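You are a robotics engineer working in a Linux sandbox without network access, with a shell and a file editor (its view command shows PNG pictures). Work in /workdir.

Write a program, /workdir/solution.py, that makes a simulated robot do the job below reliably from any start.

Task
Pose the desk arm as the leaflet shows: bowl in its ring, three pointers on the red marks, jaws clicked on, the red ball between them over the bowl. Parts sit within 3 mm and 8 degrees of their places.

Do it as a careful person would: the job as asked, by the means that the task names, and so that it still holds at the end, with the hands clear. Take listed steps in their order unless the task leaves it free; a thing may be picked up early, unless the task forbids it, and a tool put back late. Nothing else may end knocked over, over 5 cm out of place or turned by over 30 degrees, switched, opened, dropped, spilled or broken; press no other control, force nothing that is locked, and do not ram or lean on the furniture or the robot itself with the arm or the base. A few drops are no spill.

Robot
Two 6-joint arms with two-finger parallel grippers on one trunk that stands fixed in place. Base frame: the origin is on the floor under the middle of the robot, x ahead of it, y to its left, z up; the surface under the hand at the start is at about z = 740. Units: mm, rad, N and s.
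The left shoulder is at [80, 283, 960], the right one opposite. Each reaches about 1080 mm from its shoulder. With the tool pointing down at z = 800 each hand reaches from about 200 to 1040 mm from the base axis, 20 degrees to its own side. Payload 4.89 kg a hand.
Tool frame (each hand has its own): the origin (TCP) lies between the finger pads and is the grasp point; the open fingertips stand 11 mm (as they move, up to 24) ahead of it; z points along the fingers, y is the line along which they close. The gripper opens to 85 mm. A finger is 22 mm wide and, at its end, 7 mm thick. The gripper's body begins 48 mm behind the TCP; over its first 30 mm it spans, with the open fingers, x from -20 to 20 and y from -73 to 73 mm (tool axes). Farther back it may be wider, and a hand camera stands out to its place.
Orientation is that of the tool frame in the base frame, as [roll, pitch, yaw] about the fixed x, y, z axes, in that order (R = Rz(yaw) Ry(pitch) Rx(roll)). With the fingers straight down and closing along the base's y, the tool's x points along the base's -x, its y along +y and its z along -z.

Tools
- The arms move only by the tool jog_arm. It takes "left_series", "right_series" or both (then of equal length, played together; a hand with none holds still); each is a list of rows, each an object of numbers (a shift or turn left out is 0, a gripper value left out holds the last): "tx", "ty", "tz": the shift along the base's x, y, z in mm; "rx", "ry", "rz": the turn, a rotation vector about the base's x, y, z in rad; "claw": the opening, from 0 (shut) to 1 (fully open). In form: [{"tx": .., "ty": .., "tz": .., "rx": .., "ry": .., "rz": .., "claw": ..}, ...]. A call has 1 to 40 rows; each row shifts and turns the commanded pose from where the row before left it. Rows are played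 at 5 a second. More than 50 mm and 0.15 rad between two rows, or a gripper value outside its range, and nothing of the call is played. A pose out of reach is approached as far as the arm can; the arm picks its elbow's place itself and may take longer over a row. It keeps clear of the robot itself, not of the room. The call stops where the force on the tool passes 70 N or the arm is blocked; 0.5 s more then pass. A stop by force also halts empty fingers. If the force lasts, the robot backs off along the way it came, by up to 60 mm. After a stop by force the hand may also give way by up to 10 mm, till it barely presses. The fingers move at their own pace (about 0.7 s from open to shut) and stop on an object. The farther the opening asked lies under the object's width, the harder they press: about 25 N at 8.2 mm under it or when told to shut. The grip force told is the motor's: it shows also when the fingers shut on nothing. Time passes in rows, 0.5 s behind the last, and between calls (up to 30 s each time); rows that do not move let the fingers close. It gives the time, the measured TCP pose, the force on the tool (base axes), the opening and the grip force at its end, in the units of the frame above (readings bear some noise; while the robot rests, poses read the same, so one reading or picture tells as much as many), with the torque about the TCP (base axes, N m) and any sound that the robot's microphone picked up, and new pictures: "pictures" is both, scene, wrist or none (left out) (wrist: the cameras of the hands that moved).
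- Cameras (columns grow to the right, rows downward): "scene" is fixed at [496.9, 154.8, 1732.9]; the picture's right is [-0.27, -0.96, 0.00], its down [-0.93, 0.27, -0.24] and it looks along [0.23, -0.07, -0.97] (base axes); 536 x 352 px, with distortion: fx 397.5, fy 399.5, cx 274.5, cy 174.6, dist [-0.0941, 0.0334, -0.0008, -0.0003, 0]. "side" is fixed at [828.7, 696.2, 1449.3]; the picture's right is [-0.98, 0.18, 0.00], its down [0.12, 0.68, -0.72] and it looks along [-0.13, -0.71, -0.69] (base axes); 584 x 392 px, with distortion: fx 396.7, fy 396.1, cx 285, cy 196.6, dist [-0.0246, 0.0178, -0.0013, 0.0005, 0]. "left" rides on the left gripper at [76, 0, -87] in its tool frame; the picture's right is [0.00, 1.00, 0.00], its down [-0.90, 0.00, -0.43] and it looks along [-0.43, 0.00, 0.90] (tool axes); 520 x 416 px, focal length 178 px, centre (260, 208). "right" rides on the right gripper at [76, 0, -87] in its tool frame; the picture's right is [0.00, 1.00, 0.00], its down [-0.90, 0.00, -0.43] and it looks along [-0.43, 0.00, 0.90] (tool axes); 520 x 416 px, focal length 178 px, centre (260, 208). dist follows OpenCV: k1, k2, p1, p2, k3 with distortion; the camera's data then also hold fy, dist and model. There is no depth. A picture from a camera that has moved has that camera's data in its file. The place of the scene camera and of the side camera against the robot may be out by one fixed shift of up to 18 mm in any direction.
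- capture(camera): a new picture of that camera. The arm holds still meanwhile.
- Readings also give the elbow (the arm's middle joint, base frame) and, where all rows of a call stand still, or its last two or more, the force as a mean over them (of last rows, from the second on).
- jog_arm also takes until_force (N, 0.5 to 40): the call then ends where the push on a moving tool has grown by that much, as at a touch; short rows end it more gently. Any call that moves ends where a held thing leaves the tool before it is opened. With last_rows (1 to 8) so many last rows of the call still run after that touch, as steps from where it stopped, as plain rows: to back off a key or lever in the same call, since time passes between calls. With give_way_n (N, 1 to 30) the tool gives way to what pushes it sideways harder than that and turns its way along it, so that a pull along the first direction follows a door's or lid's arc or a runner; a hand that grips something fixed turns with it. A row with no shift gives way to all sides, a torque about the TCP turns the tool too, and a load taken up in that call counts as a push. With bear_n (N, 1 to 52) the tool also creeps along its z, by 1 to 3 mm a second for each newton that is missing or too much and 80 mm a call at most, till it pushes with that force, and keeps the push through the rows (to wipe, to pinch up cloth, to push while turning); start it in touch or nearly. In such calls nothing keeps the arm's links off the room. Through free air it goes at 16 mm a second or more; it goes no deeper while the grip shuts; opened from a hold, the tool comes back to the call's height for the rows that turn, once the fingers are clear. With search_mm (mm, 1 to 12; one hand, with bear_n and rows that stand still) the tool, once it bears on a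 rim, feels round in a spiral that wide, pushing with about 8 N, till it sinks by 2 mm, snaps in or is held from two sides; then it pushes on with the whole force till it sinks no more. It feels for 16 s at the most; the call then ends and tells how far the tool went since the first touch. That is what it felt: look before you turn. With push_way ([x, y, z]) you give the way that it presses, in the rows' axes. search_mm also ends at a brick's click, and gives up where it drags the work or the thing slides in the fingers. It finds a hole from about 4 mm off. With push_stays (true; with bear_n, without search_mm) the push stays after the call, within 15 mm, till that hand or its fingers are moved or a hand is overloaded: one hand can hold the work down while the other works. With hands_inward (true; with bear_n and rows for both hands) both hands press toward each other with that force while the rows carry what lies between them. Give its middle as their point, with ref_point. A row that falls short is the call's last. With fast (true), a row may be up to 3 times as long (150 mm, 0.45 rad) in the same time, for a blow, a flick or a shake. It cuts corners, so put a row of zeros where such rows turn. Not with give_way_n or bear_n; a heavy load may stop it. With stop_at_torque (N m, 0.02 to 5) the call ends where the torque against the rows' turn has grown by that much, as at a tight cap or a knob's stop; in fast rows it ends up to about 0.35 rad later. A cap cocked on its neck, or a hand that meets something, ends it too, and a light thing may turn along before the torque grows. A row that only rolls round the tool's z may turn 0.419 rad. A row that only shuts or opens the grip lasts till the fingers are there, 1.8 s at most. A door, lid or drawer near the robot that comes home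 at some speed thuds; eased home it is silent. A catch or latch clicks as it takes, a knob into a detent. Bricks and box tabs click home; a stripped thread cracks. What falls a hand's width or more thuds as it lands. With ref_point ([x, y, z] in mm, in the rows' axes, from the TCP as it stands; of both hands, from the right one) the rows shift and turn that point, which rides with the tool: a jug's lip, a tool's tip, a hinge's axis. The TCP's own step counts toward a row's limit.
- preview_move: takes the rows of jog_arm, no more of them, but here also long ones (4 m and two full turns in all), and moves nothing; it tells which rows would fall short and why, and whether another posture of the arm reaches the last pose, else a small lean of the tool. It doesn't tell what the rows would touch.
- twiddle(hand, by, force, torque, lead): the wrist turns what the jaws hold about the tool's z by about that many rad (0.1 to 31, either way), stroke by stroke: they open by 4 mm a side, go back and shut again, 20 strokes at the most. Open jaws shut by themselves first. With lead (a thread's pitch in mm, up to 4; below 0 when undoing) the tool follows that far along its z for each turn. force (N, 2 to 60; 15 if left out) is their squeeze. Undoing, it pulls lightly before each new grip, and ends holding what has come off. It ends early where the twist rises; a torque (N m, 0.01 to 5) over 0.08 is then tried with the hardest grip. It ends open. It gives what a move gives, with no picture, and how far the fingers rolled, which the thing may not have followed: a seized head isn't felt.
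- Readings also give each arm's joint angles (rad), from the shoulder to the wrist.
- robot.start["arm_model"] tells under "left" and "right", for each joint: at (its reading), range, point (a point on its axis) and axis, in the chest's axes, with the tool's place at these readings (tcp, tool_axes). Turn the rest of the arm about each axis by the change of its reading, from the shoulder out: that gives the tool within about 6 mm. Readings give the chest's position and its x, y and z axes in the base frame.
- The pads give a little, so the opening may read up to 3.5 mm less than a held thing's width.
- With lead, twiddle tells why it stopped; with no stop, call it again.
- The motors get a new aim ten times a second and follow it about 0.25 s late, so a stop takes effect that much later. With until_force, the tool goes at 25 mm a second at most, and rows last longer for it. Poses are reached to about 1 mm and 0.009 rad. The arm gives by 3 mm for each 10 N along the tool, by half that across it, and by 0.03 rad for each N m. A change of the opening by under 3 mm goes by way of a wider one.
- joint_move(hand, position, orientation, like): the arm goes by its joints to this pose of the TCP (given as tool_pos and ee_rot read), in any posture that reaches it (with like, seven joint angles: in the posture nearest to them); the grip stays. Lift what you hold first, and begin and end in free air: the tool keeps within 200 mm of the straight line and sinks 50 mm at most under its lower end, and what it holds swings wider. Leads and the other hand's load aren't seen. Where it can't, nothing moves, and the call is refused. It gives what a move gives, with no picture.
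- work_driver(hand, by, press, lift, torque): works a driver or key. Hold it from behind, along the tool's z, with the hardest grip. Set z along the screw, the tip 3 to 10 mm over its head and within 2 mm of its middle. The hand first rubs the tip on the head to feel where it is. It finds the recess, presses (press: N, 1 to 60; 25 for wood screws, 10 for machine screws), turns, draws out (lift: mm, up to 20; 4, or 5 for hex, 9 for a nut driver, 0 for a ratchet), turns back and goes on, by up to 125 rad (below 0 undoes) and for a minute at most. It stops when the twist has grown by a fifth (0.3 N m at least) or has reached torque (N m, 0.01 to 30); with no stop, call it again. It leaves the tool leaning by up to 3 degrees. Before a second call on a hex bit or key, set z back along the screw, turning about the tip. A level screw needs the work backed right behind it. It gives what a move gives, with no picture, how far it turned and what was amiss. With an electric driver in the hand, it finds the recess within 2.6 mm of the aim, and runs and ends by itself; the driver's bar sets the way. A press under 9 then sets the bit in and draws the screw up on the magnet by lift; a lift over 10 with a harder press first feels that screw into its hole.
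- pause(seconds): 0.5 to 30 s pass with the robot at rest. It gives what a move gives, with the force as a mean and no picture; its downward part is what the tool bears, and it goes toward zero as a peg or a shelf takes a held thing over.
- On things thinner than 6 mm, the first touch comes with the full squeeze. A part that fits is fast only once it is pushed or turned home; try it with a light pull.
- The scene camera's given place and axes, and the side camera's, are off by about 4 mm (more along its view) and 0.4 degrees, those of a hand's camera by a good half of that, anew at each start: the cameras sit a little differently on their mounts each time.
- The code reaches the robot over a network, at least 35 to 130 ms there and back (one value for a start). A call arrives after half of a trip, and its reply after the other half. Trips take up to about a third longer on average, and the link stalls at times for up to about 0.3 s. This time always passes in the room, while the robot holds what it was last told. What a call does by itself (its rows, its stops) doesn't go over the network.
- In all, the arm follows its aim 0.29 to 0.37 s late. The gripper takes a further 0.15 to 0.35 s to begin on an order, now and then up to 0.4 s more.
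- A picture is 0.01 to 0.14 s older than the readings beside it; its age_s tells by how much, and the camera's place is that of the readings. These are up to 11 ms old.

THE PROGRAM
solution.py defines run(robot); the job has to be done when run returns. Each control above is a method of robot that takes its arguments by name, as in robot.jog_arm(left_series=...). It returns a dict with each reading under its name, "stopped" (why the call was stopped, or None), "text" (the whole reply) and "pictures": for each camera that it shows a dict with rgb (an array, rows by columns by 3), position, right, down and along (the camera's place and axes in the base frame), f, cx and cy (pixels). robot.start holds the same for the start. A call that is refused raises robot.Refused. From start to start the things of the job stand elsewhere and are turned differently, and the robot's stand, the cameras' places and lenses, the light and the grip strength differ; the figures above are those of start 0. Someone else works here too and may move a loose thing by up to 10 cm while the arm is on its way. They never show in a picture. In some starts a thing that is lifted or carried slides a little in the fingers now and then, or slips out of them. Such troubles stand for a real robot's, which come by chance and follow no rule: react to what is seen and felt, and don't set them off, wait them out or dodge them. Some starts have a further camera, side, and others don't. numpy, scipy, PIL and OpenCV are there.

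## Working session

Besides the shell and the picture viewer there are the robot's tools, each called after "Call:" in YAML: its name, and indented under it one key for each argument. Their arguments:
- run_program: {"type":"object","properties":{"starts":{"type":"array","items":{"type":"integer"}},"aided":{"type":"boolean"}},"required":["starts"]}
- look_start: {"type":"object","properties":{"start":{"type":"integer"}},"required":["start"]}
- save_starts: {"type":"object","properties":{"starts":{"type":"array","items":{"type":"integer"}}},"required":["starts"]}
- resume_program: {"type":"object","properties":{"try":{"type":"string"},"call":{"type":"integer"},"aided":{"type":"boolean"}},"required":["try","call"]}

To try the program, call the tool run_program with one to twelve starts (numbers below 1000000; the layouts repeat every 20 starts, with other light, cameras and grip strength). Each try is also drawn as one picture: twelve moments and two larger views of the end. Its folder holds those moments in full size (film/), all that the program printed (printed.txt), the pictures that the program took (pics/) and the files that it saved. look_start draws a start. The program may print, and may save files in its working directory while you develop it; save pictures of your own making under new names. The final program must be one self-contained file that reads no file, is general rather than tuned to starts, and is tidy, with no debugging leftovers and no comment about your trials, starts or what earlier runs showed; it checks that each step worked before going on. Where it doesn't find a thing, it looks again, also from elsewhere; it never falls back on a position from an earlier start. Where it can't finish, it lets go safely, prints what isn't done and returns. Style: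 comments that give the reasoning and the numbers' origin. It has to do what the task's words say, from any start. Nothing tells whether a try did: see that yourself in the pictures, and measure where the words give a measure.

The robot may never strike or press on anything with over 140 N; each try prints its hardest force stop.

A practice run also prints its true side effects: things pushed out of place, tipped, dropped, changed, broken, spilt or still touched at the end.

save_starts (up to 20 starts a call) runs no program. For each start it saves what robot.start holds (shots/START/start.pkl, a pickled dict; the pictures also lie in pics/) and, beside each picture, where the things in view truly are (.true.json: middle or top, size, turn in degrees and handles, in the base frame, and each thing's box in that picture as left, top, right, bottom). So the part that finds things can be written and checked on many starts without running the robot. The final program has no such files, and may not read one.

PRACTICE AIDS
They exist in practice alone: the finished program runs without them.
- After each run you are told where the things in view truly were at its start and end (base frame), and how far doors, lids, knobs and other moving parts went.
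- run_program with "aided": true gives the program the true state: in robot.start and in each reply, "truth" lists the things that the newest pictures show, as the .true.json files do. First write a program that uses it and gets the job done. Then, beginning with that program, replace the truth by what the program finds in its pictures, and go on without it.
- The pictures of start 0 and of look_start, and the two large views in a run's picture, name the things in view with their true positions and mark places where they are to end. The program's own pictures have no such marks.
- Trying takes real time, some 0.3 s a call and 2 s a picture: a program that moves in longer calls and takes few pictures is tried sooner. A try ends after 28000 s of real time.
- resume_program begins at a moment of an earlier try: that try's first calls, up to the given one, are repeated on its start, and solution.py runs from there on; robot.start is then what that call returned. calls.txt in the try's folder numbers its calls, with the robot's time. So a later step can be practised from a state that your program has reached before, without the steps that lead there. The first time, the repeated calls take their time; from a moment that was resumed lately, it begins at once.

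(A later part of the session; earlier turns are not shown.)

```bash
            if (not any(solid.hides(apply(back, eye), apply(back, [target])) for solid, back in screens)
                    and all(self.room(shift(z=z) @ pose, hand.opening) > 15 for z in (0, 35, 70, 110))
                    and (way := self.route(pose))):
                hand.move(*way)
                views.append(hand.look())
        return views

    def overviews(self, y):
        """Pictures of the table from high up, one by one; each shows about 550 by 1100 mm of it."""
        for x, aside, lean in ((610, 0, 8), (520, -120, 0), (760, 100, 20), (640, 250, 8), (640, -250, 8)):
            if way := self.route(viewpoint((x, y + aside, TABLE), 0, lean, 480)):
                self.hand.move(*way)
                yield self.hand.look()

    def use(self, hand):
        """Work with this hand from now on; the other one waits out of the way."""
        known = [] if self.board is None else [self.board]
        if hand is not self.hand:
            self.park()
            self.hand = hand
        if hand.board is None:
            hand.grip(40)
            if not any(map(self.calibrate, itertools.chain(known, self.board_guesses()))):
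                raise Trouble("the board was not found")

    def board_guesses(self):
        stencil = BOARD[:2] + [slab(circle(41, RING[:2]), (12, 13))]
        plate = Thing("board", stencil, paleness, (1, 0.2, 1), PLATE, yaw_step=3, pitch=4)

        def refine(view, guess):
            numbers, share = fit([view], lambda n: [(BOARD, guess @ shift(*n[:2]) @ turn(Z, n[2]))],
                                 (0, 0, 0), (10, 10, 3), desk_arm(guess, self.joints))
            return guess @ shift(*numbers[:2]) @ turn(Z, numbers[2]), share

        for view in self.overviews(-30):
            guesses = plate.spot(view, (700, -50), 480, np.eye(4))[:3]
            board, share = best_fit(refine(view, guess) for guess in guesses)
            if share > 0.62:
                yield board

    def calibrate(self, guess):
        """Fit the camera's mount, the board and the joints together. Views from all round part the
        mount's sideways error from the board's place; upright and leaning ones its depth from the height."""
        def scene(numbers):
            board = guess @ shift(*numbers[6:9]) @ turn(Z, numbers[9])
            return [(BOARD, board)] + desk_arm(board, numbers[10:])

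        hand, middle, share = self.hand, apply(guess, (10, 90, 40)), 0
        stands = ((250, [(0, 0), (0, 12), (0, 24)]), (190, [(-30, 40), (-10, 35), (10, 30)]),
                  (200, [(-110, 5), (-80, 10), (-60, 20), (-100, 25)]),
                  (200, [(110, 5), (80, 10), (60, 20), (100, 25)]), (190, [(45, 35), (20, 35)]))
        hand.board = guess
        try:
            views = [view for distance, ways in stands for view in self.look_at(middle, [distance], ways, 1)]
        finally:
            hand.board = None
        if len(views) >= 3:
            numbers, share = fit(views, scene, np.r_[np.zeros(10), self.joints],
                                 [4] * 3 + [0.5] * 3 + [8, 8, 1, 2] + [3] * 3, self.parts(), WIDE,
                                 lambda view, numbers: view.given @ nudge(numbers[:6]))
        if share > GOOD_FIT:
            hand.mount[:], hand.board, self.joints = numbers[:6], scene(numbers)[0][1], numbers[10:]
        return share > GOOD_FIT

    def read_joints(self, views):
        """Fit the joints to the views. If the arm is not near where it should be, try farther off."""
        hiding = [(BOARD, self.board)] + self.parts()
        if self.held:
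            hiding.append((self.held.solids, self.hand.pose @ self.in_hand))
        offsets = sorted(itertools.product((0, -8, 8), repeat=3), key=np.linalg.norm)
        fits = (fit(views, lambda n: desk_arm(self.board, n), self.joints + offset, [5] * 3, hiding, WIDE)
                for offset in offsets)
        joints, share = next(fits)
        if share < GOOD_FIT or np.abs(joints - self.joints).max() > 4:
            joints, share = best_fit(itertools.chain([(joints, share)], fits))
        if share < 0.6:
            raise Trouble("the desk arm was not made out")
        self.joints = joints

    def measure_joints(self):
        """The shoulder and elbow show best from the dials' side, the turntable from above."""
        if self.measured_by is self.hand:
            return
        middle, across = apply(forearm(self.board, self.joints), (10, 0, 0)), self.joints[0]
        side = [(across + yaw, lean) for lean in (50, 35) for yaw in (0, -25, 25)]
        top = [(across + yaw * self.hand.sign, lean) for lean in (0, 15, 28) for yaw in (-90, 0, -45)]
        views = self.look_at(middle, (180, 220), side, 1) + self.look_at(middle, (170, 210), top, 1)
        if not views:
            raise Trouble("there is no way to look at the desk arm")
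        self.read_joints(views)
        self.measured_by = self.hand

    def floor(self, point):
        """The height over the table of what a part would lie on at a point: bowl, plate or table."""
        if self.bowl.pose is not None and np.linalg.norm((point - self.bowl.pose[:3, 3])[:2]) < 45:
            return self.bowl.pose[2, 3] - TABLE + 6
        return PLATE * (BOARD[0].clearance(apply(inverse(self.board), [(*point[:2], TABLE + PLATE / 2)])) < 0)

    def spot(self, thing, view, centre, radius, rest):
        """The two likeliest poses of a part in a view, slid along the line of sight onto their floors."""
        poses = []
        for pose in thing.spot(view, centre, radius, rest):
            middle = apply(pose, corners_of(thing.solids).mean(0))
            sight = view.camera[:3, 3] - middle
            # What seems to lie farther off than the leaflet's foot is printed on it.
            if apply(inverse(self.board), middle)[0] < 260:
                poses.append(shift(*sight * self.floor(middle) / sight[2]) @ pose)
        return poses[:2]

    def fit_thing(self, thing, views, guess, spread, reaches):
        """The pose of a part near a guess, free by `spread` along and about its own axes, and the share."""
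        numbers, share = fit(views, lambda n: [(thing.solids, guess @ nudge(n))], np.zeros(6),
                             spread * thing.freedom, self.scene(but=thing), reaches)
        return guess @ nudge(numbers), share

    def examine(self, thing, guess, again=True):
        """Two close looks at where a part is thought to be. Sets its pose, and tells whether it is there."""
        thing.pose = guess
        middle = apply(guess, corners_of(thing.solids).mean(0))
        views = self.look_at(middle + 4 * Z, (240, 300) if thing is self.bowl else (140, 190, 240), LOOKS, 2, thing)
        thing.pose = None
        spotted = (pose for rest in thing.rests for view in views[::-1]
                   for pose in self.spot(thing, view, middle, 160, rest))
        starts = itertools.chain([guess], spotted) if len(views) == 2 else ()
        pose, share = best_fit(self.fit_thing(thing, views, start, (6, 6, 4, 4, 4, 6), reaches)
                               for start in starts for reaches in (WIDE[1:], NARROW))
        if share > 0.5 and again and (share < GOOD_FIT or gap(pose, guess)[0] > 40):
            return self.examine(thing, pose, again=False)
        if share > GOOD_FIT:
            thing.pose = pose
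        return share > GOOD_FIT

    def find(self, thing):
        """Look where a part was last, then where it would have fallen from there, then over the whole table."""
        last, thing.pose = thing.pose, None
        if last is not None:
            fall = last[2, 3] - TABLE - self.floor(last[:3, 3])
            if self.examine(thing, last) or fall > 50 and self.examine(thing, shift(z=8 - fall) @ last):
                return
        centre = apply(self.board, (-60, -100 if thing is self.bowl else 250, 0))
        for view in self.overviews(centre[1]):
            if any(self.examine(thing, guess) for guess in self.spot(thing, view, centre, 450, thing.rests[0])):
                return
        raise Trouble(f"the {thing.name} was not found")


# ---------------------------------------------------------------- handling the loose parts

# A way to hold a part: the tool's pose on it, its width between the pads, and the pose to bring it to.
Hold = namedtuple("Hold", "grip width goal")
# On the board's frame: a spot behind the bowl where a jaw has room to turn, and others to put a part down.
STATION = (-88, 328)
SPOTS = (STATION, (-170, 330), (-10, 340), (-90, 410), (-200, 240), (-180, 420))


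class Handling(Bench):
    def __init__(self, robot):
        super().__init__(robot)
        self.trail = []            # the tool poses by which the held part has come

    def check_still_there(self, thing):
        """Someone may have moved the part since it was found."""
        pose, share = self.fit_thing(thing, [self.hand.look()], thing.pose, (1, 1, 0.5, 0.3, 0.3, 1), (4, 2, 2))
        if share < 0.5 or gap(pose, thing.pose)[0] > 2.5:
            raise Trouble(f"the {thing.name} is no longer where it was seen")

    def pick(self, thing, holds):
        """Take a part with the first hold that is free and in reach, here and at its goal. Returns it, or None."""
        hand = self.hand
        for margin, hold in itertools.product((2.5, 0.4), holds):
            down, opening = thing.pose @ hold.grip, max(hold.width + 12, 26)
            above = down @ shift(z=-45)
            descent = down, down @ shift(z=-20), above, shift(z=40) @ above
            if (all(self.room(pose, opening, but=thing) > margin for pose in descent)
                    and self.room(hold.goal @ hold.grip, hold.width + 7, but=thing) > 0.3
                    and (way := self.route(above, down, shift(z=25) @ hold.goal @ hold.grip))):
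                break
        else:
            return None
        hand.grip(opening)
        hand.move(*way)
        self.check_still_there(thing)
        hand.move(down, step=5, until_force=4)
        self.check_still_there(thing)
        hand.settle(down)
        if abs(hand.grip(0) - hold.width) > 3.5:
            raise Trouble(f"the fingers shut to {hand.opening:.0f} mm on the {thing.name}")
        self.held, self.in_hand, self.trail = thing, inverse(hand.pose) @ thing.pose, [hand.pose]
        return hold

    def check_hold(self):
        """Measure how the part sits in the fingers: it may have slid along the pads or swung between them."""
        thing, view = self.held, self.hand.look()
        if self.hand.opening < 1.5:
            raise Trouble(f"the {thing.name} has left the fingers")
        pads = self.hand.pose @ shift(z=16)
        starts = [(0, 0, 0, 0, 0, 0), (0, 0, 5, 0, 0, 0), (5, 0, 0, 0, 0, 0), (-5, 0, 0, 0, 0, 0)]
        if thing is self.ball:
            spread = 4, 0.5, 4, 0.01, 0.01, 0.01
        else:
            spread = (4, 1, 4, 4, 8, 3) if thing is self.bowl else (4, 0.5, 4, 0.5, 8, 0.5)
            starts += [(0, 0, 0, 0, swing, 0) for swing in (10, -10, 22, -22)]

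        def pose(numbers):
            return pads @ nudge(numbers) @ shift(z=-16) @ self.in_hand

        numbers, share = best_fit(fit([view], lambda n: [(thing.solids, pose(n))], start, spread, self.scene(), reaches)
                                  for start in starts for reaches in (WIDE[1:], NARROW))
        if share < GOOD_FIT:
            raise Trouble(f"the {thing.name} does not sit right in the fingers")
        self.in_hand = inverse(self.hand.pose) @ pose(numbers)

    def holding_at(self, pose):
        """The tool pose that puts the held part at this pose."""
        return pose @ inverse(self.in_hand)

    def carry(self, *poses):
        way = [self.holding_at(pose) for pose in poses]
        self.hand.move(*way, step=25)
        self.trail += way

    def bring(self, goal, detours):
        """Carry the held part to a goal as low as there is room, so that it would not fall far.

        It goes by the first free one of the detours (lists of points on the board), and rises at its end.
        """
        hand, start = self.hand, self.hand.pose @ self.in_hand
        bottom = apply(start, corners_of(self.held.solids))[:, 2].min() - TABLE
        for height, detour in itertools.product((28, 45, 100, 190), detours):
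            lifted = shift(*hand.pose[:3, 2] * max(height - bottom, 16) / hand.pose[2, 2]) @ start
            points = [apply(self.board, (x, y, 0)) for x, y in detour]
            way = [lifted] + [moved_to(goal, (x, y, lifted[2, 3])) for x, y, _ in points]
            way += [moved_to(goal, (*way[-1][:2, 3], max(goal[2, 3], lifted[2, 3]))), goal]
            tools = [self.holding_at(pose) for pose in way]
            if self.free(tools, hand.opening, 8) and hand.reaches(*tools):
                return self.carry(*way)
        raise Trouble(f"there is no free way for the {self.held.name}")

    def lower(self, pose, beyond, force, guided=-np.inf):
        """Take the held part down through a pose in small steps, till a touch or a snap.

        The hand steers over the pose. Below the height `guided` it yields to sideways push instead,
        at the 0.15 mm a newton by which the robot gives; such a push would jam the part on its guide.
        """
        hand, aim, free, self.link.heard = self.hand, self.holding_at(pose), self.hand.force(), ""
        for _ in range(40):
            miss, push = aim[:3, 3] - hand.pose[:3, 3], hand.reading("force") - free
            touch = push[2] > force - 1 and hand.force()[2] - free[2] > force
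            if touch or miss[2] > beyond or "snap" in self.link.heard:
                return
            aside = 0.4 * miss[:2] if -miss[2] > guided else 0.15 * push[:2]
            if stopped := hand.slide([*aside, -np.clip(-miss[2] / 3, 0.7, 1.5)]):
                raise Trouble(f"the {self.held.name} was not set down: {stopped}")

    def release(self, opening):
        hand = self.hand
        if self.held:
            self.held.pose, self.held = hand.pose @ self.in_hand, None
        hand.grip(min(opening, FULL_OPENING))
        hand.play(hand.rows([hand.pose @ shift(z=-50)], 10))

    def let_go(self):
        """After trouble: put back what the fingers still hold by the way it came, open them and draw away."""
        hand = self.hand
        if self.held and hand.opening > 1.5:
            hand.play(hand.rows([shift(z=10) @ hand.pose] + self.trail[::-1], 20), until_force=3)
        if hand.reading("gripper_force") > 2 or hand.pose[2, 3] < TABLE + 200 or self.held:
            self.release(max(hand.opening + 7, 20))

    def set_aside(self, thing):
        """Put a part that lies tipped or hemmed in on a free spot. Tells whether there was a way to hold it."""
        others = [apply(inverse(self.board), pose[:3, 3])[:2] for _, pose in self.parts(but=thing)]
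        spot = max(SPOTS, key=lambda spot: min([115] + [np.linalg.norm(spot - other) for other in others]))
        point = apply(self.board, (*spot, 0))
        holds = self.ball_holds(shift(*point + BALL_RADIUS * Z)) if thing is self.ball else self.jaw_holds(thing, point)
        if hold := self.pick(thing, holds):
            self.bring(shift(z=12) @ hold.goal, [[spot], [STATION, spot]])
            self.lower(hold.goal, 1, 2)
            self.release(hold.width + 10)
        return hold is not None

    @staticmethod
    def jaw_holds(jaw, point):
        """Holds to lay a jaw down at a point. If it is tipped, the first ones roll it a quarter turn toward
        upright: they pinch it end to end with the hand leaning one way, and let go leaning the other."""
        axis = shift(z=8)
        roll = 90 * round(np.degrees(np.arctan2(jaw.pose[2, 1], jaw.pose[2, 2])) / 90)
        as_it_lies = axis @ turn(X, -roll)

        def laid(roll, drop):
            return shift(*point + (9 + drop) * Z) @ turn(Z, heading(jaw.pose[:, 0])) @ turn(X, roll) @ inverse(axis)

        holds = []
        for new_roll in {0: (), 90: (0,), -90: (0,)}.get(roll, (90, -90)):
            for lean, yaw, drop in itertools.product((45, 55, 35), (90, -90), (3, 7)):
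                # A finger's lower corner stands 11 mm aside of its tip; it is to come just under the jaw's axis.
                lean *= np.sign(wrap(new_roll - roll) * yaw)
                corner = shift(z=-(2 if roll % 180 else 6)) @ pinch((24, 0, 0), 68, yaw, lean) @ shift(-11 * np.sign(lean))
                holds.append(Hold(as_it_lies @ corner, 68, laid(new_roll, drop)))
        for lean, yaw, (x, z) in itertools.product((0, 15, -15, 28, -28, 40, -40), (180, 0), ((2, -5), (8, -1))):
            grip = as_it_lies @ pinch((x, 0, z + abs(lean) / 5), 17, yaw, lean)
            holds.append(Hold(grip, 16 if roll % 180 else 18, laid(roll, 2 if roll % 180 else 0)))
        return holds

    def ball_holds(self, goal):
        """Holds 7 mm past the ball's middle. Whichever way it is taken, it arrives with the fingers straight
        down and closing along the goal's x axis."""
        self.ball.pose = shift(*self.ball.pose[:3, 3])
        arrival = goal @ tool_pose((0, 0, 0), -90)
        takes = [(tool_pose((0, 0, 0), yaw, lean), 7 - lean / 20) for lean in (0, 15, 30, 45)
                 for yaw in (0, -45, 45, -90, 90, -135, 135, 180)]
        return [Hold(take @ shift(z=depth - fingertip(26)), 26, arrival @ inverse(take)) for take, depth in takes]


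# ---------------------------------------------------------------- the job

class Job(Handling):
    def __init__(self, robot):
        super().__init__(robot)
        self.swung_aside = False   # whether the desk arm was turned away to get at a fallen part

    def bowl_placed(self):
        self.use(self.right if self.board is None else self.hand)
        self.find(self.bowl)
        return gap(self.bowl.pose, self.place(self.bowl))[0] < 2.2 and angle_between(self.bowl.pose[:3, 2], Z) < 3

    def move_bowl(self):
        """Pinch the rim, with the fingers along the wall's 15 degree slope, and go round the desk arm."""
        self.use(self.right)
        bowl, goal = self.bowl, shift(*self.place(self.bowl)[:3, 3])
        bowl.pose = bowl.pose @ turn(Z, -heading(bowl.pose[:, 0]))
        rim = shift(-63.5, 0, 69) @ turn(Y, -15) @ turn(Z, 90) @ DOWN
        if not self.pick(bowl, [Hold(turn(Z, side) @ rim, 4.5, goal) for side in (0, 30, -30, 60, -60, 90, -90)]):
            raise Trouble("there is no room to take hold of the bowl")
        x, y, _ = apply(inverse(self.board), bowl.pose[:3, 3])
        front = [(-140, RING[1]), RING[:2]]
        self.bring(shift(z=20) @ goal, [front[1:], [(min(x, -140), y)] + front, [(x, -130), (-140, -130)] + front])
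        for height in (10, 3):
            self.check_hold()
            upright = goal @ turn(Z, heading((self.hand.pose @ self.in_hand)[:, 0]))
            self.carry(shift(z=height) @ upright)
        self.hand.settle(self.holding_at(shift(z=height) @ upright))
        self.lower(upright, 4, 3)
        self.release(20)

    def use_nearer_hand(self):
        self.use(self.left if apply(self.board, (0, 125, 0))[1] > 0 else self.right)

    def arm_posed(self):
        """The pointers within 1.2 degrees, and the ball's seat within 2 mm; the measure is good to 0.5 mm."""
        if self.measured_by is None:
            self.use_nearer_hand()
            self.measure_joints()
        return (np.abs(self.joints - MARKS).max() < 1.2
                and gap(self.place(self.ball), self.place(self.ball, MARKS))[0] < 2)

    def pose_arm(self, goal=MARKS):
        """Hold the forearm's block and lead it along the joints' arcs, one joint after the other.

        Pinched fore and aft, the block can't swing between the pads. With the jaws on there is no room
        for that, but a pinch from the sides does for the turntable and for small corrections.
        """
        self.use_nearer_hand()
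        self.measure_joints()
        hand = self.hand
        stages = [np.where(done, goal, self.joints) for done in ((0, 1, 0), (0, 1, 1), (1, 1, 1))]
        grips = [(pinch((54.1, -lean / 4, -5.5 + lean / 5), 35, -90, lean), 42, 35) for lean in (0, 12, 24)]
        grips += [(pinch((52, 0, -5 + lean / 8), 52, yaw, lean), 62, 52) for yaw, lean in ((0, 0), (0, 20), (180, 20))]
        for grip, opening, width in grips:
            poses = [forearm(self.board, joints) @ grip for joints in [self.joints] + stages]
            above = poses[0] @ shift(z=-45)
            if (min(self.room(pose, opening) for pose in (above, poses[0])) > 0.3
                    and (way := self.route(above, *poses, poses[-1] @ shift(z=-50)))):
                break
        else:
            raise Trouble("there is no way to take hold of the forearm")
        hand.grip(opening)
        hand.move(*way)
        hand.settle(above)
        self.measured_by = None
        hand.move(poses[0], step=5, until_force=3)
        hand.settle(poses[0])
        if abs(hand.grip(0) - width) > 3:
            raise Trouble(f"the fingers shut to {hand.opening:.0f} mm on the forearm")
        for stage, within in zip(stages, (1.2, 1.2, 0.35)):
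            self.lead(stage, within)
        self.release(opening)

    def lead(self, goal, within):
        """The pads give, so the links lag by a few degrees: look after every 16 and make up for it."""
        hand = self.hand
        for _ in range(9):
            miss = goal - self.joints
            largest = np.abs(miss).max()
            if largest < within:
                return
            hold = inverse(forearm(self.board, self.joints)) @ hand.pose
            shares = np.linspace(0, min(1, 16 / largest), 2 + int(min(largest, 16) / 2))[1:]
            path = self.joints + np.outer(shares, miss)
            hand.move(*(forearm(self.board, joints) @ hold for joints in path), until_force=35)
            self.joints = path[-1]
            self.read_joints([hand.look()])

    def seated(self, thing):
        """Whether a jaw or the ball sits in its place. A jaw must have been heard to snap, too; the ball
        has no other rest within 4 mm of the pegs' middle."""
        self.use(self.left)
        self.measure_joints()
        put_on = thing in self.riders
        if put_on:
            self.riders.remove(thing)
            thing.pose = self.place(thing)
        self.find(thing)
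        distance, angle = gap(thing.pose, self.place(thing))
        if distance < 4 if thing is self.ball else put_on and distance < 3 and angle < 6:
            self.riders.add(thing)
        return thing in self.riders

    def put_on(self, thing):
        """Put a jaw or the ball in its place. If it lies so that this can't be done, take one step toward
        it: lay it down elsewhere, or first turn the desk arm away from over it and afterwards back."""
        if self.swung_aside:
            if not self.set_aside(thing):
                raise Trouble(f"there is no room to take hold of the {thing.name}")
            self.swung_aside = False
        elif np.abs(self.joints - MARKS).max() > 3:
            self.pose_arm()
        elif not (self.lay_ball() if thing is self.ball else self.mount_jaw(thing)) and not self.set_aside(thing):
            self.pose_arm(MARKS - (32, 0, 0))
            self.swung_aside = True

    def mount_jaw(self, jaw):
        """Pinch the hub's sides and push it down its post till it snaps; that takes 2 to 3 N.
        Tells whether there was a way to hold it."""
        holds = [Hold(pinch((2, 0, 3.5 + abs(lean) / 5), 18, yaw, lean), 18, self.place(jaw))
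                 for yaw in (180, 0) for lean in (0, 15, -15, 28, -28)]
        if angle_between(jaw.pose[:3, 2], Z) > 40 or not self.pick(jaw, holds):
            return False
        self.bring(shift(z=22) @ self.place(jaw), [[STATION]])
        self.measured_by = None
        for offset in ((0, 0), (0, 0), (0.8, 0), (-0.8, 0), (0, 0.8), (0, -0.8)):
            self.check_hold()
            seat = self.place(jaw) @ shift(*offset)
            self.carry(shift(z=15) @ seat)
            self.lower(seat, 3.5, 3.5, guided=8)
            if "snap" in self.link.heard:
                self.riders.add(jaw)
                self.release(25)
                return True
            self.hand.move(shift(z=18) @ self.hand.pose, step=3)
            self.read_joints([self.hand.look()])
        raise Trouble(f"the {jaw.name} did not click on")

    def lay_ball(self):
        """Let go just over the pegs, as 3 N would push the desk arm down. Tells whether there was a way to hold it."""
        if hold := self.pick(self.ball, self.ball_holds(self.place(self.ball))):
            self.bring(shift(z=25) @ hold.goal, [[STATION]])
            self.check_hold()
            self.measured_by = None
            self.carry(shift(z=6) @ hold.goal)
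            self.lower(hold.goal, -1.5, 1.5)
            self.riders.add(self.ball)
            self.release(33)
        return hold is not None

    def steps(self):
        """Each step's name, check and action. Pressing on the desk arm can shift it, so the pointers
        are checked again after the jaws and after the ball."""
        bowl = "the bowl into its ring", self.bowl_placed, self.move_bowl
        pointers = "the pointers onto the red marks", self.arm_posed, self.pose_arm
        orange, white, ball = ((f"the {thing.name} onto the desk arm", partial(self.seated, thing),
                                partial(self.put_on, thing)) for thing in (self.orange, self.white, self.ball))
        return [bowl, pointers, orange, white, pointers, ball, pointers, bowl]

    def achieve(self, check, act):
        for _ in range(12):
            try:
                if check():
                    return True
                act()
            except Trouble as trouble:
                print("Trouble:", trouble)
                self.let_go()
        return False


def run(robot):
    job = Job(robot)
    for name, check, act in job.steps():
        if not job.achieve(check, act):
            print("Not done:", name)
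            break
    job.park()
E
cat > src/dbg.py <<'E'


# ================= development only
import pickle, sys, time, traceback
np.set_printoptions(precision=2, suppress=True, linewidth=200)
_S = dict(n=0, truth={}, t0=time.time(), calls=0, job=None, f=None)
def _p(P): return f"{P[:3,3]} rpy {Rotation.from_matrix(P[:3,:3]).as_euler('xyz',True).round(1)}"
def _log(*a):
    if _S['f'] is None: _S['f'] = open('log.txt', 'w')
    _S['f'].write(f"[{_S['calls']} t{_S['job'].link.readings.get('time',0):.0f}] " + ' '.join(map(str, a)) + '\n'); _S['f'].flush()
_print = print
def print(*a):
    _log(*a); _print(f"[{_S['calls']}]", ' '.join(map(str, a))[:(1500 if 'Traceback' in str(a) or _S.get('long') else 110)])
_call = Link.call
def _c(self, control, **k):
    r = _call(self, control, **k); _S['calls'] += 1
    for t in r.get('truth') or []: _S['truth'][t['name']] = t
    h = [l for l in r['text'].splitlines() if 'heard' in l or (control == 'jog_arm' and 'out of reach' in l)]
    if r['stopped'] or h: _log('   ', control, r['stopped'], h)
    return r
Link.call = _c
def _look(self):
    pic = self.link.call("capture", camera=self.side)["pictures"][self.side]
    v = View(pic, self.pose, self.opening, self.mount); v.n = _S['n']; _S['n'] += 1
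    pickle.dump(dict({k: pic[k] for k in ('rgb','position','right','down','along','f','cx','cy')}, p=self.pose[:3,3], R=self.pose[:3,:3], opening=self.opening, side=self.side, mount=self.mount.copy(),
        board=self.board, joints=_S['job'].joints.copy(), truth=dict(_S['truth']), state=_state(_S['job'])), open(f'v{v.n:03d}.pkl', 'wb'))
    return v
Hand.look = _look
_TH = 'bowl', 'orange', 'white', 'ball'
def _state(j):
    nm = lambda t: next((k for k in _TH if getattr(j, k) is t), None)
    return dict(hands={h.side: (h.board, h.mount.copy()) for h in (j.left, j.right)}, hand=j.hand.side, joints=j.joints.copy(), poses={k: getattr(j, k).pose for k in _TH},
        riders=[nm(t) for t in j.riders], held=nm(j.held), in_hand=j.in_hand, trail=list(j.trail), mb=j.measured_by and j.measured_by.side, swung=j.swung_aside)
def _restore(j, s):
    for h in (j.left, j.right): h.board = s['hands'][h.side][0]; h.mount[:] = s['hands'][h.side][1]
    j.hand = getattr(j, s['hand']); j.joints = s['joints']; j.riders = {getattr(j, k) for k in s['riders']}; j.held = s['held'] and getattr(j, s['held'])
    for k in _TH: getattr(j, k).pose = s['poses'][k]
    j.in_hand, j.trail, j.measured_by, j.swung_aside = s['in_hand'], s['trail'], s['mb'] and getattr(j, s['mb']), s['swung']
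def _save(j, why):
    pickle.dump(_state(j), open(f"s{_S['calls']}.pkl", 'wb')); _log('STATE', why)
_fit = fit
def _tj(): return [_S['truth'].get(x, {}).get('now') for x in ('arm turntable', 'upper arm link', 'forearm link')]
def fit(views, scene, guess, *a, **k):
    n, q = _fit(views, scene, guess, *a, **k); f = sys._getframe(1)
    while f.f_code.co_name in ('<genexpr>', 'best_fit', 'g', 'fit_thing', 'refine'): f = f.f_back
    who = f.f_code.co_name
    _log('  fit', who, [v.n for v in views], n, f'{q:.2f}', _tj() if _S['truth'] and who in ('read_joints', 'calibrate') else '')
    return n, q
def _wrap(cls, name, show=None, save=False):
    f = getattr(cls, name)
    def g(self, *a, **k):
        if save: _save(self, name + ' ' + ' '.join(x.name for x in a if isinstance(x, Thing)))
        r = f(self, *a, **k)
        _log(name, *[x.name for x in a if isinstance(x, Thing)], r if isinstance(r, (bool, np.bool_, float)) else '', show(self, *a) if show else '')
        return r
    setattr(cls, name, g)
def _tr(t):
    o = next((v for k, v in _S['truth'].items() if k.replace('trial ', '').replace('target ', '') == t.name), None)
    return '' if o is None else f" | true {o.get('centre')} {o.get('yaw')} {o.get('tilt')}"
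def _rel(j, t): return ('' if t.pose is None else _p(t.pose) + ' | rel ' + _p(inverse(j.place(t)) @ t.pose)) + _tr(t)
_wrap(Bench, 'calibrate', lambda j, *a: j.hand.side + ' ' + ('' if j.board is None else _p(j.board)))
_wrap(Bench, 'examine', lambda j, t, *a: _rel(j, t))
_wrap(Handling, 'pick', lambda j, *a: f"{_p(j.in_hand)} op {j.hand.opening}" if j.held else 'NONE')
_wrap(Handling, 'check_hold', lambda j: f"{_p(j.in_hand)} op {j.hand.opening}", True)
_wrap(Handling, 'lower', lambda j, p, *a: f"{j.hand.pose[:3,3]-j.holding_at(p)[:3,3]} F {j.hand.reading('force')}")
_wrap(Handling, 'bring', None, True)
_wrap(Handling, 'set_aside')
_wrap(Job, 'lead', lambda j, *a: f"{j.hand.side} {j.joints} F {j.hand.reading('force')} M {j.hand.reading('moment')}")
for _n in ('arm_posed', 'seated', 'bowl_placed'): _wrap(Job, _n, None, True)
for _n in ('put_on', 'pose_arm', 'move_bowl'): _wrap(Job, _n, None, True)
_slide = Hand.slide
def _sl(self, way, **k):
    r = _slide(self, way, **k); f = sys._getframe(1)
    if f.f_code.co_name == 'lower' and f.f_locals['guided'] > 0:
        F = forearm(_S['job'].board, _S['job'].joints)[:3, :3].T
        _log('      ', F @ (self.pose[:3, 3] - f.f_locals['aim'][:3, 3]), F @ self.reading('force'))
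    return r
Hand.slide = _sl
_init = Bench.__init__
def _i(self, robot): _S['job'] = self; _init(self, robot)
Bench.__init__ = _i
_main = run
def run(robot):
    try: _main(robot)
    except Exception: print(traceback.format_exc())
    print('real', round(time.time() - _S['t0']), 'cpu', round(time.process_time()), 'pics', _S['n'])
E
./build.sh
cat > t20.py <<'E'
import solution as S, numpy as np, time, pickle
from solution import *
np.set_printoptions(precision=2,suppress=True,linewidth=170)
class R: 
    start=pickle.load(open('shots/0/start.pkl','rb'))
j=Job(R()); j.left.board=shift(715,-105,740); j.joints=MARKS.copy(); j.bowl.pose=j.place(j.bowl)
spot=apply(j.board,(*STATION,0))
for th in (j.orange,j.white):
  for k,rest in enumerate(th.rests):
    for yaw in (20,100):
        th.pose=shift(*apply(j.board,(-200,330,0)))@turn(Z,yaw)@rest
        t=time.time(); H=j.jaw_holds(th,spot); ok=[]
        for n,h in enumerate(H):
            d=th.pose@h.grip; a=j.room(d,max(h.width+12,26),th); b=j.room(h.goal@h.grip,h.width+7,th)
            if h.width==68 and yaw==20 and th is j.orange and k==2: S._print(n,round(a,1),round(b,1),round(angle_between(d[:3,2],-Z)),round(angle_between((h.goal@h.grip)[:3,2],-Z)),h.goal[:3,2], apply(inverse(h.grip),[(-10,0,8),(58,0,8)]).ravel())
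            if a>.4 and b>.3: ok.append(n)
        S._print(th.name,k,yaw,len(H),ok[:14],round(time.time()-t,2))
  th.pose=None
E
python3 t20.py
```

```text
1299 solution.py
orange jaw 0 20 28 [0, 1, 2, 3, 4, 5, 6, 7, 8, 9, 10, 11, 12, 13] 0.37
orange jaw 0 100 28 [0, 1, 2, 3, 4, 5, 6, 7, 8, 9, 10, 11, 12, 13] 0.39
orange jaw 1 20 52 [24, 25, 26, 27, 28, 29, 30, 31, 32, 33, 34, 35, 36, 37] 0.79
orange jaw 1 100 52 [24, 25, 26, 27, 28, 29, 30, 31, 32, 33, 34, 35, 36, 37] 0.61
0 -8.6 -55.5 45 135 [0. 0. 1.] [  9.59  34.    15.15   9.59 -34.    15.15]
1 -8.6 -58.6 45 135 [0. 0. 1.] [  9.59  34.    15.15   9.59 -34.    15.15]
2 0.3 -57.0 45 135 [0. 0. 1.] [ -9.59 -34.    15.15  -9.59  34.    15.15]
3 0.3 -58.6 45 135 [0. 0. 1.] [ -9.59 -34.    15.15  -9.59  34.    15.15]
4 -23.3 -46.9 55 145 [0. 0. 1.] [  9.36  34.    15.42   9.36 -34.    15.42]
5 -23.3 -50.9 55 145 [0. 0. 1.] [  9.36  34.    15.42   9.36 -34.    15.42]
6 -23.3 -46.9 55 145 [0. 0. 1.] [ -9.36 -34.    15.42  -9.36  34.    15.42]
7 -23.3 -50.9 55 145 [0. 0. 1.] [ -9.36 -34.    15.42  -9.36  34.    15.42]
8 -15.3 -67.4 36 125 [0. 0. 1.] [  9.85  34.    14.93   9.85 -34.    14.93]
9 -15.3 -71.4 36 125 [0. 0. 1.] [  9.85  34.    14.93   9.85 -34.    14.93]
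10 2.7 -67.4 36 125 [0. 0. 1.] [ -9.85 -34.    14.93  -9.85  34.    14.93]
11 2.7 -71.4 36 125 [0. 0. 1.] [ -9.85 -34.    14.93  -9.85  34.    14.93]
orange jaw 2 20 40 [12, 13, 14, 15, 16, 17, 18, 19, 20, 21, 22, 23, 24, 25] 0.62
orange jaw 2 100 40 [12, 13, 14, 15, 16, 17, 18, 19, 20, 21, 22, 23, 24, 25] 0.51
orange jaw 3 20 40 [12, 13, 14, 15, 16, 17, 18, 19, 20, 21, 22, 23, 24, 25] 0.47
orange jaw 3 100 40 [12, 13, 14, 15, 16, 17, 18, 19, 20, 21, 22, 23, 24, 25] 0.53
white jaw 0 20 28 [0, 1, 2, 3, 4, 5, 6, 7, 8, 9, 10, 11, 12, 13] 0.35
white jaw 0 100 28 [0, 1, 2, 3, 4, 5, 6, 7, 8, 9, 10, 11, 12, 13] 0.51
white jaw 1 20 52 [24, 25, 26, 27, 28, 29, 30, 31, 32, 33, 34, 35, 36, 37] 0.8
white jaw 1 100 52 [24, 25, 26, 27, 28, 29, 30, 31, 32, 33, 34, 35, 36, 37] 0.62
white jaw 2 20 40 [12, 13, 14, 15, 16, 17, 18, 19, 20, 21, 22, 23, 24, 25] 0.46
white jaw 2 100 40 [12, 13, 14, 15, 16, 17, 18, 19, 20, 21, 22, 23, 24, 25] 0.47
white jaw 3 20 40 [12, 13, 14, 15, 16, 17, 18, 19, 20, 21, 22, 23, 24, 25] 0.67
white jaw 3 100 40 [12, 13, 14, 15, 16, 17, 18, 19, 20, 21, 22, 23, 24, 25] 0.51
```

```bash
cd /workdir; ls; ls src runs; wc -l src/*; cat build.sh
```

```text
D1.pkl
D2.pkl
D3.pkl
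D4.pkl
J1.pkl
build.sh
dev.py
geo.py
ik.py
mont.py
old
pics
pm.py
runs
shots
solution.py
src
start0
t1.py
t10.py
t11.py
t12.py
t13.py
t14.py
t15.py
t16.py
t17.py
t18.py
t19.py
t2.py
t20.py
t3.py
t4.py
t5.py
t6.py
t7.py
t8.py
t9.py
v
vt.py
runs:
002_start7
003_start7
004_start7
005_start7
006_start7
007_start7
008_start14
008_start5
008_start9
009_start7
010_start11
010_start14
010_start3
010_start8
011_start0
011_start1
011_start10
011_start11
011_start12
011_start13
011_start14
011_start16
011_start19
011_start2
011_start4
011_start6
012_start1

src:
a_head.py
b_solid.py
c_models.py
d_fit.py
dbg.py
e_spot.py
f_hand.py
g_job.py
x1.py
   84 src/a_head.py
   89 src/b_solid.py
   97 src/c_models.py
  153 src/d_fit.py
   86 src/dbg.py
   66 src/e_spot.py
  146 src/f_hand.py
  578 src/g_job.py
   10 src/x1.py
 1309 total
#!/bin/bash
cd /workdir; cat src/{a_head,b_solid,c_models,d_fit,e_spot,f_hand,g_job}.py > solution.py
[ "$1" = final ] || cat src/dbg.py $2 >> solution.py
python3 -c "import solution" && wc -l solution.py
```

```bash
cd /workdir; cat src/a_head.py src/b_solid.py src/c_models.py
```

```text
"""Pose the desk arm as its leaflet shows.

The steps keep the leaflet's order: bowl into its ring; upper arm, forearm and turntable to their red
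marks; both jaws onto their posts; the red ball onto the jaws' pegs.

Things are found roughly by colour in pictures from the hand cameras, and then exactly by fitting the
edges of a solid model to those pictures. The same fit calibrates the cameras on the fixed board,
measures what the fingers hold, and checks each step. Lengths are in mm, angles in degrees, poses are
4x4 matrices in the base frame.
"""
import itertools
from collections import namedtuple
from functools import lru_cache, partial

import cv2
import numpy as np
from scipy.spatial import ConvexHull, cKDTree
from scipy.spatial.transform import Rotation

X, Y, Z = np.eye(3)


class Trouble(Exception):
    """A step did not work out; the message says why."""


# ---------------------------------------------------------------- geometry

def unit(v):
    return np.asarray(v, float) / np.linalg.norm(v)


def shift(x=0.0, y=0.0, z=0.0):
    pose = np.eye(4)
    pose[:3, 3] = x, y, z
    return pose


def turn(axis, degrees=1.0):
    pose = np.eye(4)
    pose[:3, :3] = Rotation.from_rotvec(np.radians(degrees) * np.asarray(axis, float)).as_matrix()
    return pose


def nudge(six):
    """A small change of pose: three shifts and a rotation vector in degrees."""
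    return shift(*six[:3]) @ turn(six[3:])


def inverse(pose):
    return np.linalg.inv(pose)


def apply(pose, points):
    return np.asarray(points, float) @ pose[:3, :3].T + pose[:3, 3]


def heading(vector):
    return np.degrees(np.arctan2(vector[1], vector[0]))


def angle_between(a, b):
    return np.degrees(np.arccos(np.clip(unit(a) @ unit(b), -1, 1)))


def wrap(degrees):
    return (degrees + 180) % 360 - 180


def rotation_between(a, b):
    """The rotation vector, in rad, that turns pose a as b is turned."""
    return Rotation.from_matrix(b[:3, :3] @ a[:3, :3].T).as_rotvec()


def gap(a, b):
    """Distance and angle between two poses."""
    return np.linalg.norm(a[:3, 3] - b[:3, 3]), np.degrees(np.linalg.norm(rotation_between(a, b)))


def moved_to(pose, point):
    """The same orientation at another point."""
    return shift(*point - pose[:3, 3]) @ pose


# ---------------------------------------------------------------- solid models

class Solid:
    """A convex piece of a part, given by its corners.

    edges: "all" (outline and creases), "outline", or "none" for a rough piece that is only in the way.
    """

    def __init__(self, corners, edges="all"):
        self.corners = np.asarray(corners, float)
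        self.edges = edges
        hull = ConvexHull(self.corners)
        self.faces = hull.equations
        self.planes = np.unique(self.faces.round(5), axis=0)
        shared = [(f, g, k) for f, row in enumerate(hull.neighbors) for k, g in enumerate(row) if f < g]
        self.sides = np.array([(f, g) for f, g, _ in shared])
        self.ends = np.array([self.corners[np.delete(hull.simplices[f], k)] for f, _, k in shared])
        bend = np.prod(self.faces[self.sides, :3], axis=1).sum(1)
        self.crease = (bend < 0.5) & (edges == "all")

    def seen_edges(self, eye):
        facing = (self.faces[:, :3] @ eye + self.faces[:, 3] > 0)[self.sides].sum(1)
        return self.ends[((facing == 1) | (facing == 2) & self.crease) & (self.edges != "none")]

    def hides(self, eye, points):
        """Whether the lines from the eye to the points meet this piece, with a margin if it is rough."""
        outside = self.planes[:, :3] @ eye + self.planes[:, 3] - (1.5 if self.edges == "none" else 0.05)
        rate = (points - eye) @ self.planes[:, :3].T + 1e-9
        cross = -outside / rate
        return np.where(rate < 0, cross, 0).max(1).clip(0) < np.where(rate > 0, cross, 1).min(1).clip(max=1)

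    def clearance(self, points):
        """How far all the points lie beyond one of the faces: never more than their true distance."""
        return (points @ self.planes[:, :3].T + self.planes[:, 3]).min(0).max()


def clearance(solids, pose, scene):
    """A lower bound, up to 20 mm, for the gap between posed solids and a scene: a list of (solids, pose)."""
    least = 20
    for pieces, other in scene:
        there = inverse(other) @ pose
        corners = apply(there, corners_of(solids))
        for b in pieces:
            if b.clearance(corners) < least:
                back = apply(inverse(there), b.corners)
                least = min(least, *(max(a.clearance(back), b.clearance(apply(there, a.corners))) for a in solids))
    return least


def corners_of(solids):
    return np.vstack([solid.corners for solid in solids])


def box(xs, ys, zs, edges="all"):
    return Solid(list(itertools.product(xs, ys, zs)), edges)


def circle(radius, centre=(0, 0), count=48):
    angles = np.linspace(0, 2 * np.pi, count, endpoint=False)
    return np.asarray(centre) + radius * np.column_stack([np.cos(angles), np.sin(angles)])


def slab(outline, zs, edges="all"):
    """An outline in the x-y plane, drawn out along z."""
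    return Solid([(x, y, z) for x, y in outline for z in zs], edges)


def cheek(outline, ys, edges="all"):
    """An outline in the x-z plane, drawn out along y."""
    return Solid([(x, y, z) for x, z in outline for y in ys], edges)


def wedge(angle, tip, foot, width):
    """The outline of a pointer or mark on a dial, with its tip and foot at these radii."""
    along = np.array([np.cos(np.radians(angle)), np.sin(np.radians(angle))])
    across = np.array([-along[1], along[0]]) * width / 2
    return [tip * along, foot * along + across, foot * along - across]


def strap(length, radius):
    """The outline of a link with round ends."""
    return np.vstack([circle(radius, (x, 0), 20) for x in (0, length)])


def lathed(profile, count=40):
    """A body round the z axis, from pairs of height and radius."""
    return Solid([(x, y, z) for z, radius in profile for x, y in circle(radius, count=count)], "outline")


# The sizes below were measured by fitting these solids to close pictures of the kit.
# The board's frame stands on the table under the turntable's axis. A link's frame has x along the
# link and y toward the dials. Pieces that touch are drawn 0.1 mm apart, so both keep their edges.

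TABLE = 740
PLATE = 8
RING = np.array([-51.4, 192.1, PLATE])
FOLDED = np.array([-30.0, 0.0, 0.0])       # turntable, upper arm, forearm in the leaflet's first picture
MARKS = np.array([15.0, 45.0, 45.0])       # the same at the red marks
SEAT = np.array([86.1, 19.0, -7.0])        # where the orange jaw sits on the forearm; the white one is opposite

BOARD = [box((-107.1, 128.6), (-71.7, 251.6), (0, PLATE)),
         slab(circle(47.2, RING[:2]), (8.1, 12.5), "outline"),
         slab(circle(58), (29.4, 31.4)),
         slab(wedge(195, 44.1, 56.6, 13.2), (31.5, 31.6)),
         box((-30, 30), (-30, 30), (10, 27), "none")]
TURNTABLE = [slab(circle(32.9), (31.5, 39.2)),
             slab(wedge(90, 45.7, 31.9, 8.9), (31.9, 35.7)),
             box((-16.1, 16.1), (-15.4, 15.4), (39.3, 83.3)),
             cheek(circle(30, (0, 70)), (16, 17.1))]
UPPER_ARM = [cheek(strap(100, 11.7), (18, 21)), cheek(strap(100, 11.7), (-21, -18)),
             box((45.4, 113.5), (-17.7, 17.7), (-13.4, 13.4)),
             cheek(circle(30, (100, 0)), (21.3, 22.4)),
             cheek(wedge(90, 23.6, 11.8, 10), (18.5, 20.5))]
FOREARM = [cheek(strap(55.3, 11.7), (23, 26)), cheek(strap(55.3, 11.7), (-26, -23)),
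           box((36.5, 71.7), (-22.7, 22.7), (-12.8, 12.8)),
           box((71.8, 97.9), (-29.8, 29.8), (-12.4, -7.6)),
           cheek(wedge(90, 23.6, 11.8, 10), (23.3, 25.7)),
           box((82.2, 90), (15.1, 22.9), (-7.5, 3.3), "outline"),
           box((82.2, 90), (-22.9, -15.1), (-7.5, 3.3), "outline")]
# To keep clear of: the table, the balls' tray with the yellow and the green one, and a sloping face
# behind which the leaflet's easel stands.
SURROUNDINGS = [box((-900, 900), (-900, 900), (-50, 0), "none"), box((78, 122), (285, 435), (0, 4), "none"),
                *(slab(circle(13, (100, y), 12), (4, 31), "none") for y in (310, 410)),
                cheek(((135, 0), (255, 265), (400, 265), (400, 0)), (60, 550), "none")]

BOWL_PROFILE = (0, 31), (12, 43.1), (30, 52.5), (52, 60.3), (75.9, 66.9)
BOWL = [lathed(BOWL_PROFILE)]
# The same as a shell 4 mm thick, for what may fall into it.
BOWL_SHELL = [slab(circle(31, count=12), (0, 3), "none"),
              *(Solid([(x, y, z) for z, radius in tier for inset in (0, 4)
                       for x, y in circle(radius - inset, count=24)[[k - 2, k - 1, k]]], "none")
                for tier in (BOWL_PROFILE[:2], BOWL_PROFILE[1:3], BOWL_PROFILE[2:]) for k in range(0, 24, 2))]
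BALL_RADIUS = 13
BALL = [lathed([(-13.1 * np.cos(a), 13.1 * np.sin(a)) for a in np.radians(np.arange(5, 180, 10))], 36)]


def jaw(peg_side):
    """Hub, mouth of its square hole, blade and two pegs; the origin is at the hole's lower end."""
    return [box((-10, 10), (-9, 9), (0, 16)),
            box((-4.5, 4.5), (-4.5, 4.5), (16.1, 16.15), "outline"),
            box((10.1, 58), (-3, 3), (0, 16)),
            *(box((x - 3, x + 3), (3.1 * peg_side, 12.2 * peg_side), (0.1, 6), "outline") for x in (32.6, 51.6))]


def jaw_rests(peg_side):
    """How a jaw can lie: upright, upside down, and on either side, where hub, tip and pegs make it slope."""
    turns = np.eye(4), turn(X, 180), turn(Y, 7) @ turn(X, 90 * peg_side), turn(Y, -5) @ turn(X, -90 * peg_side)
    return [shift(z=-apply(pose, corners_of(jaw(peg_side)))[:, 2].min()) @ pose for pose in turns]


def desk_arm(board, joints):
    """The three moving links as a scene."""
    turntable = board @ turn(Z, 90 + joints[0])
    upper = turntable @ shift(z=70) @ turn(Y, -joints[1])
    return [(TURNTABLE, turntable), (UPPER_ARM, upper), (FOREARM, upper @ shift(100) @ turn(Y, joints[2]))]


def forearm(board, joints):
    return desk_arm(board, joints)[-1][1]


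def fingertip(opening):
    """How far the tips stand ahead of the TCP: they swing on 57 mm links (felt out on the table)."""
    return 24.2 - 57 + np.sqrt(57 ** 2 - (opening / 2 - 5.5) ** 2)


@lru_cache
def gripper(opening):
    """The palm, the fingers and their inner and outer links in the tool's frame."""
    tip, half = fingertip(opening), opening / 2
    finger = ((half, tip), (half + 7.5, tip), (half + 9, tip - 16), (half + 14, tip - 24), (half + 14, tip - 38),
              (half, tip - 38))
    inner = ((half, tip - 38), (half + 15, tip - 38), (half + 15, tip - 50), (20, -80), (3, -75))
    outer = ((half, tip - 38), (half + 24, tip - 38), (half + 32, tip - 46), (67, -70), (67, -90), (40, -100))
    return [box((-20, 20), (-40, 40), (-78, -48), "none"),
            *(Solid([(x, side * y, z) for x in (-width, width) for y, z in outline], "none")
              for width, outline in ((11, finger), (20, inner), (15, outer)) for side in (-1, 1))]


# Out of the camera's sight: the gripper's body, its flange and the camera's housing in the tool's frame,
# and the housings of the robot's wrist, whose axes cross 242 mm behind the TCP (from its arm model).
MOUNTING = [slab(circle(44, count=8), (-140, -78), "none"), slab(circle(55, count=8), (-240, -140), "none"),
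            box((38, 104), (-24, 24), (-130, -92), "none")]
WRIST = [box((-50, 150), (-175, 175), (-50, 50), "none")]
```

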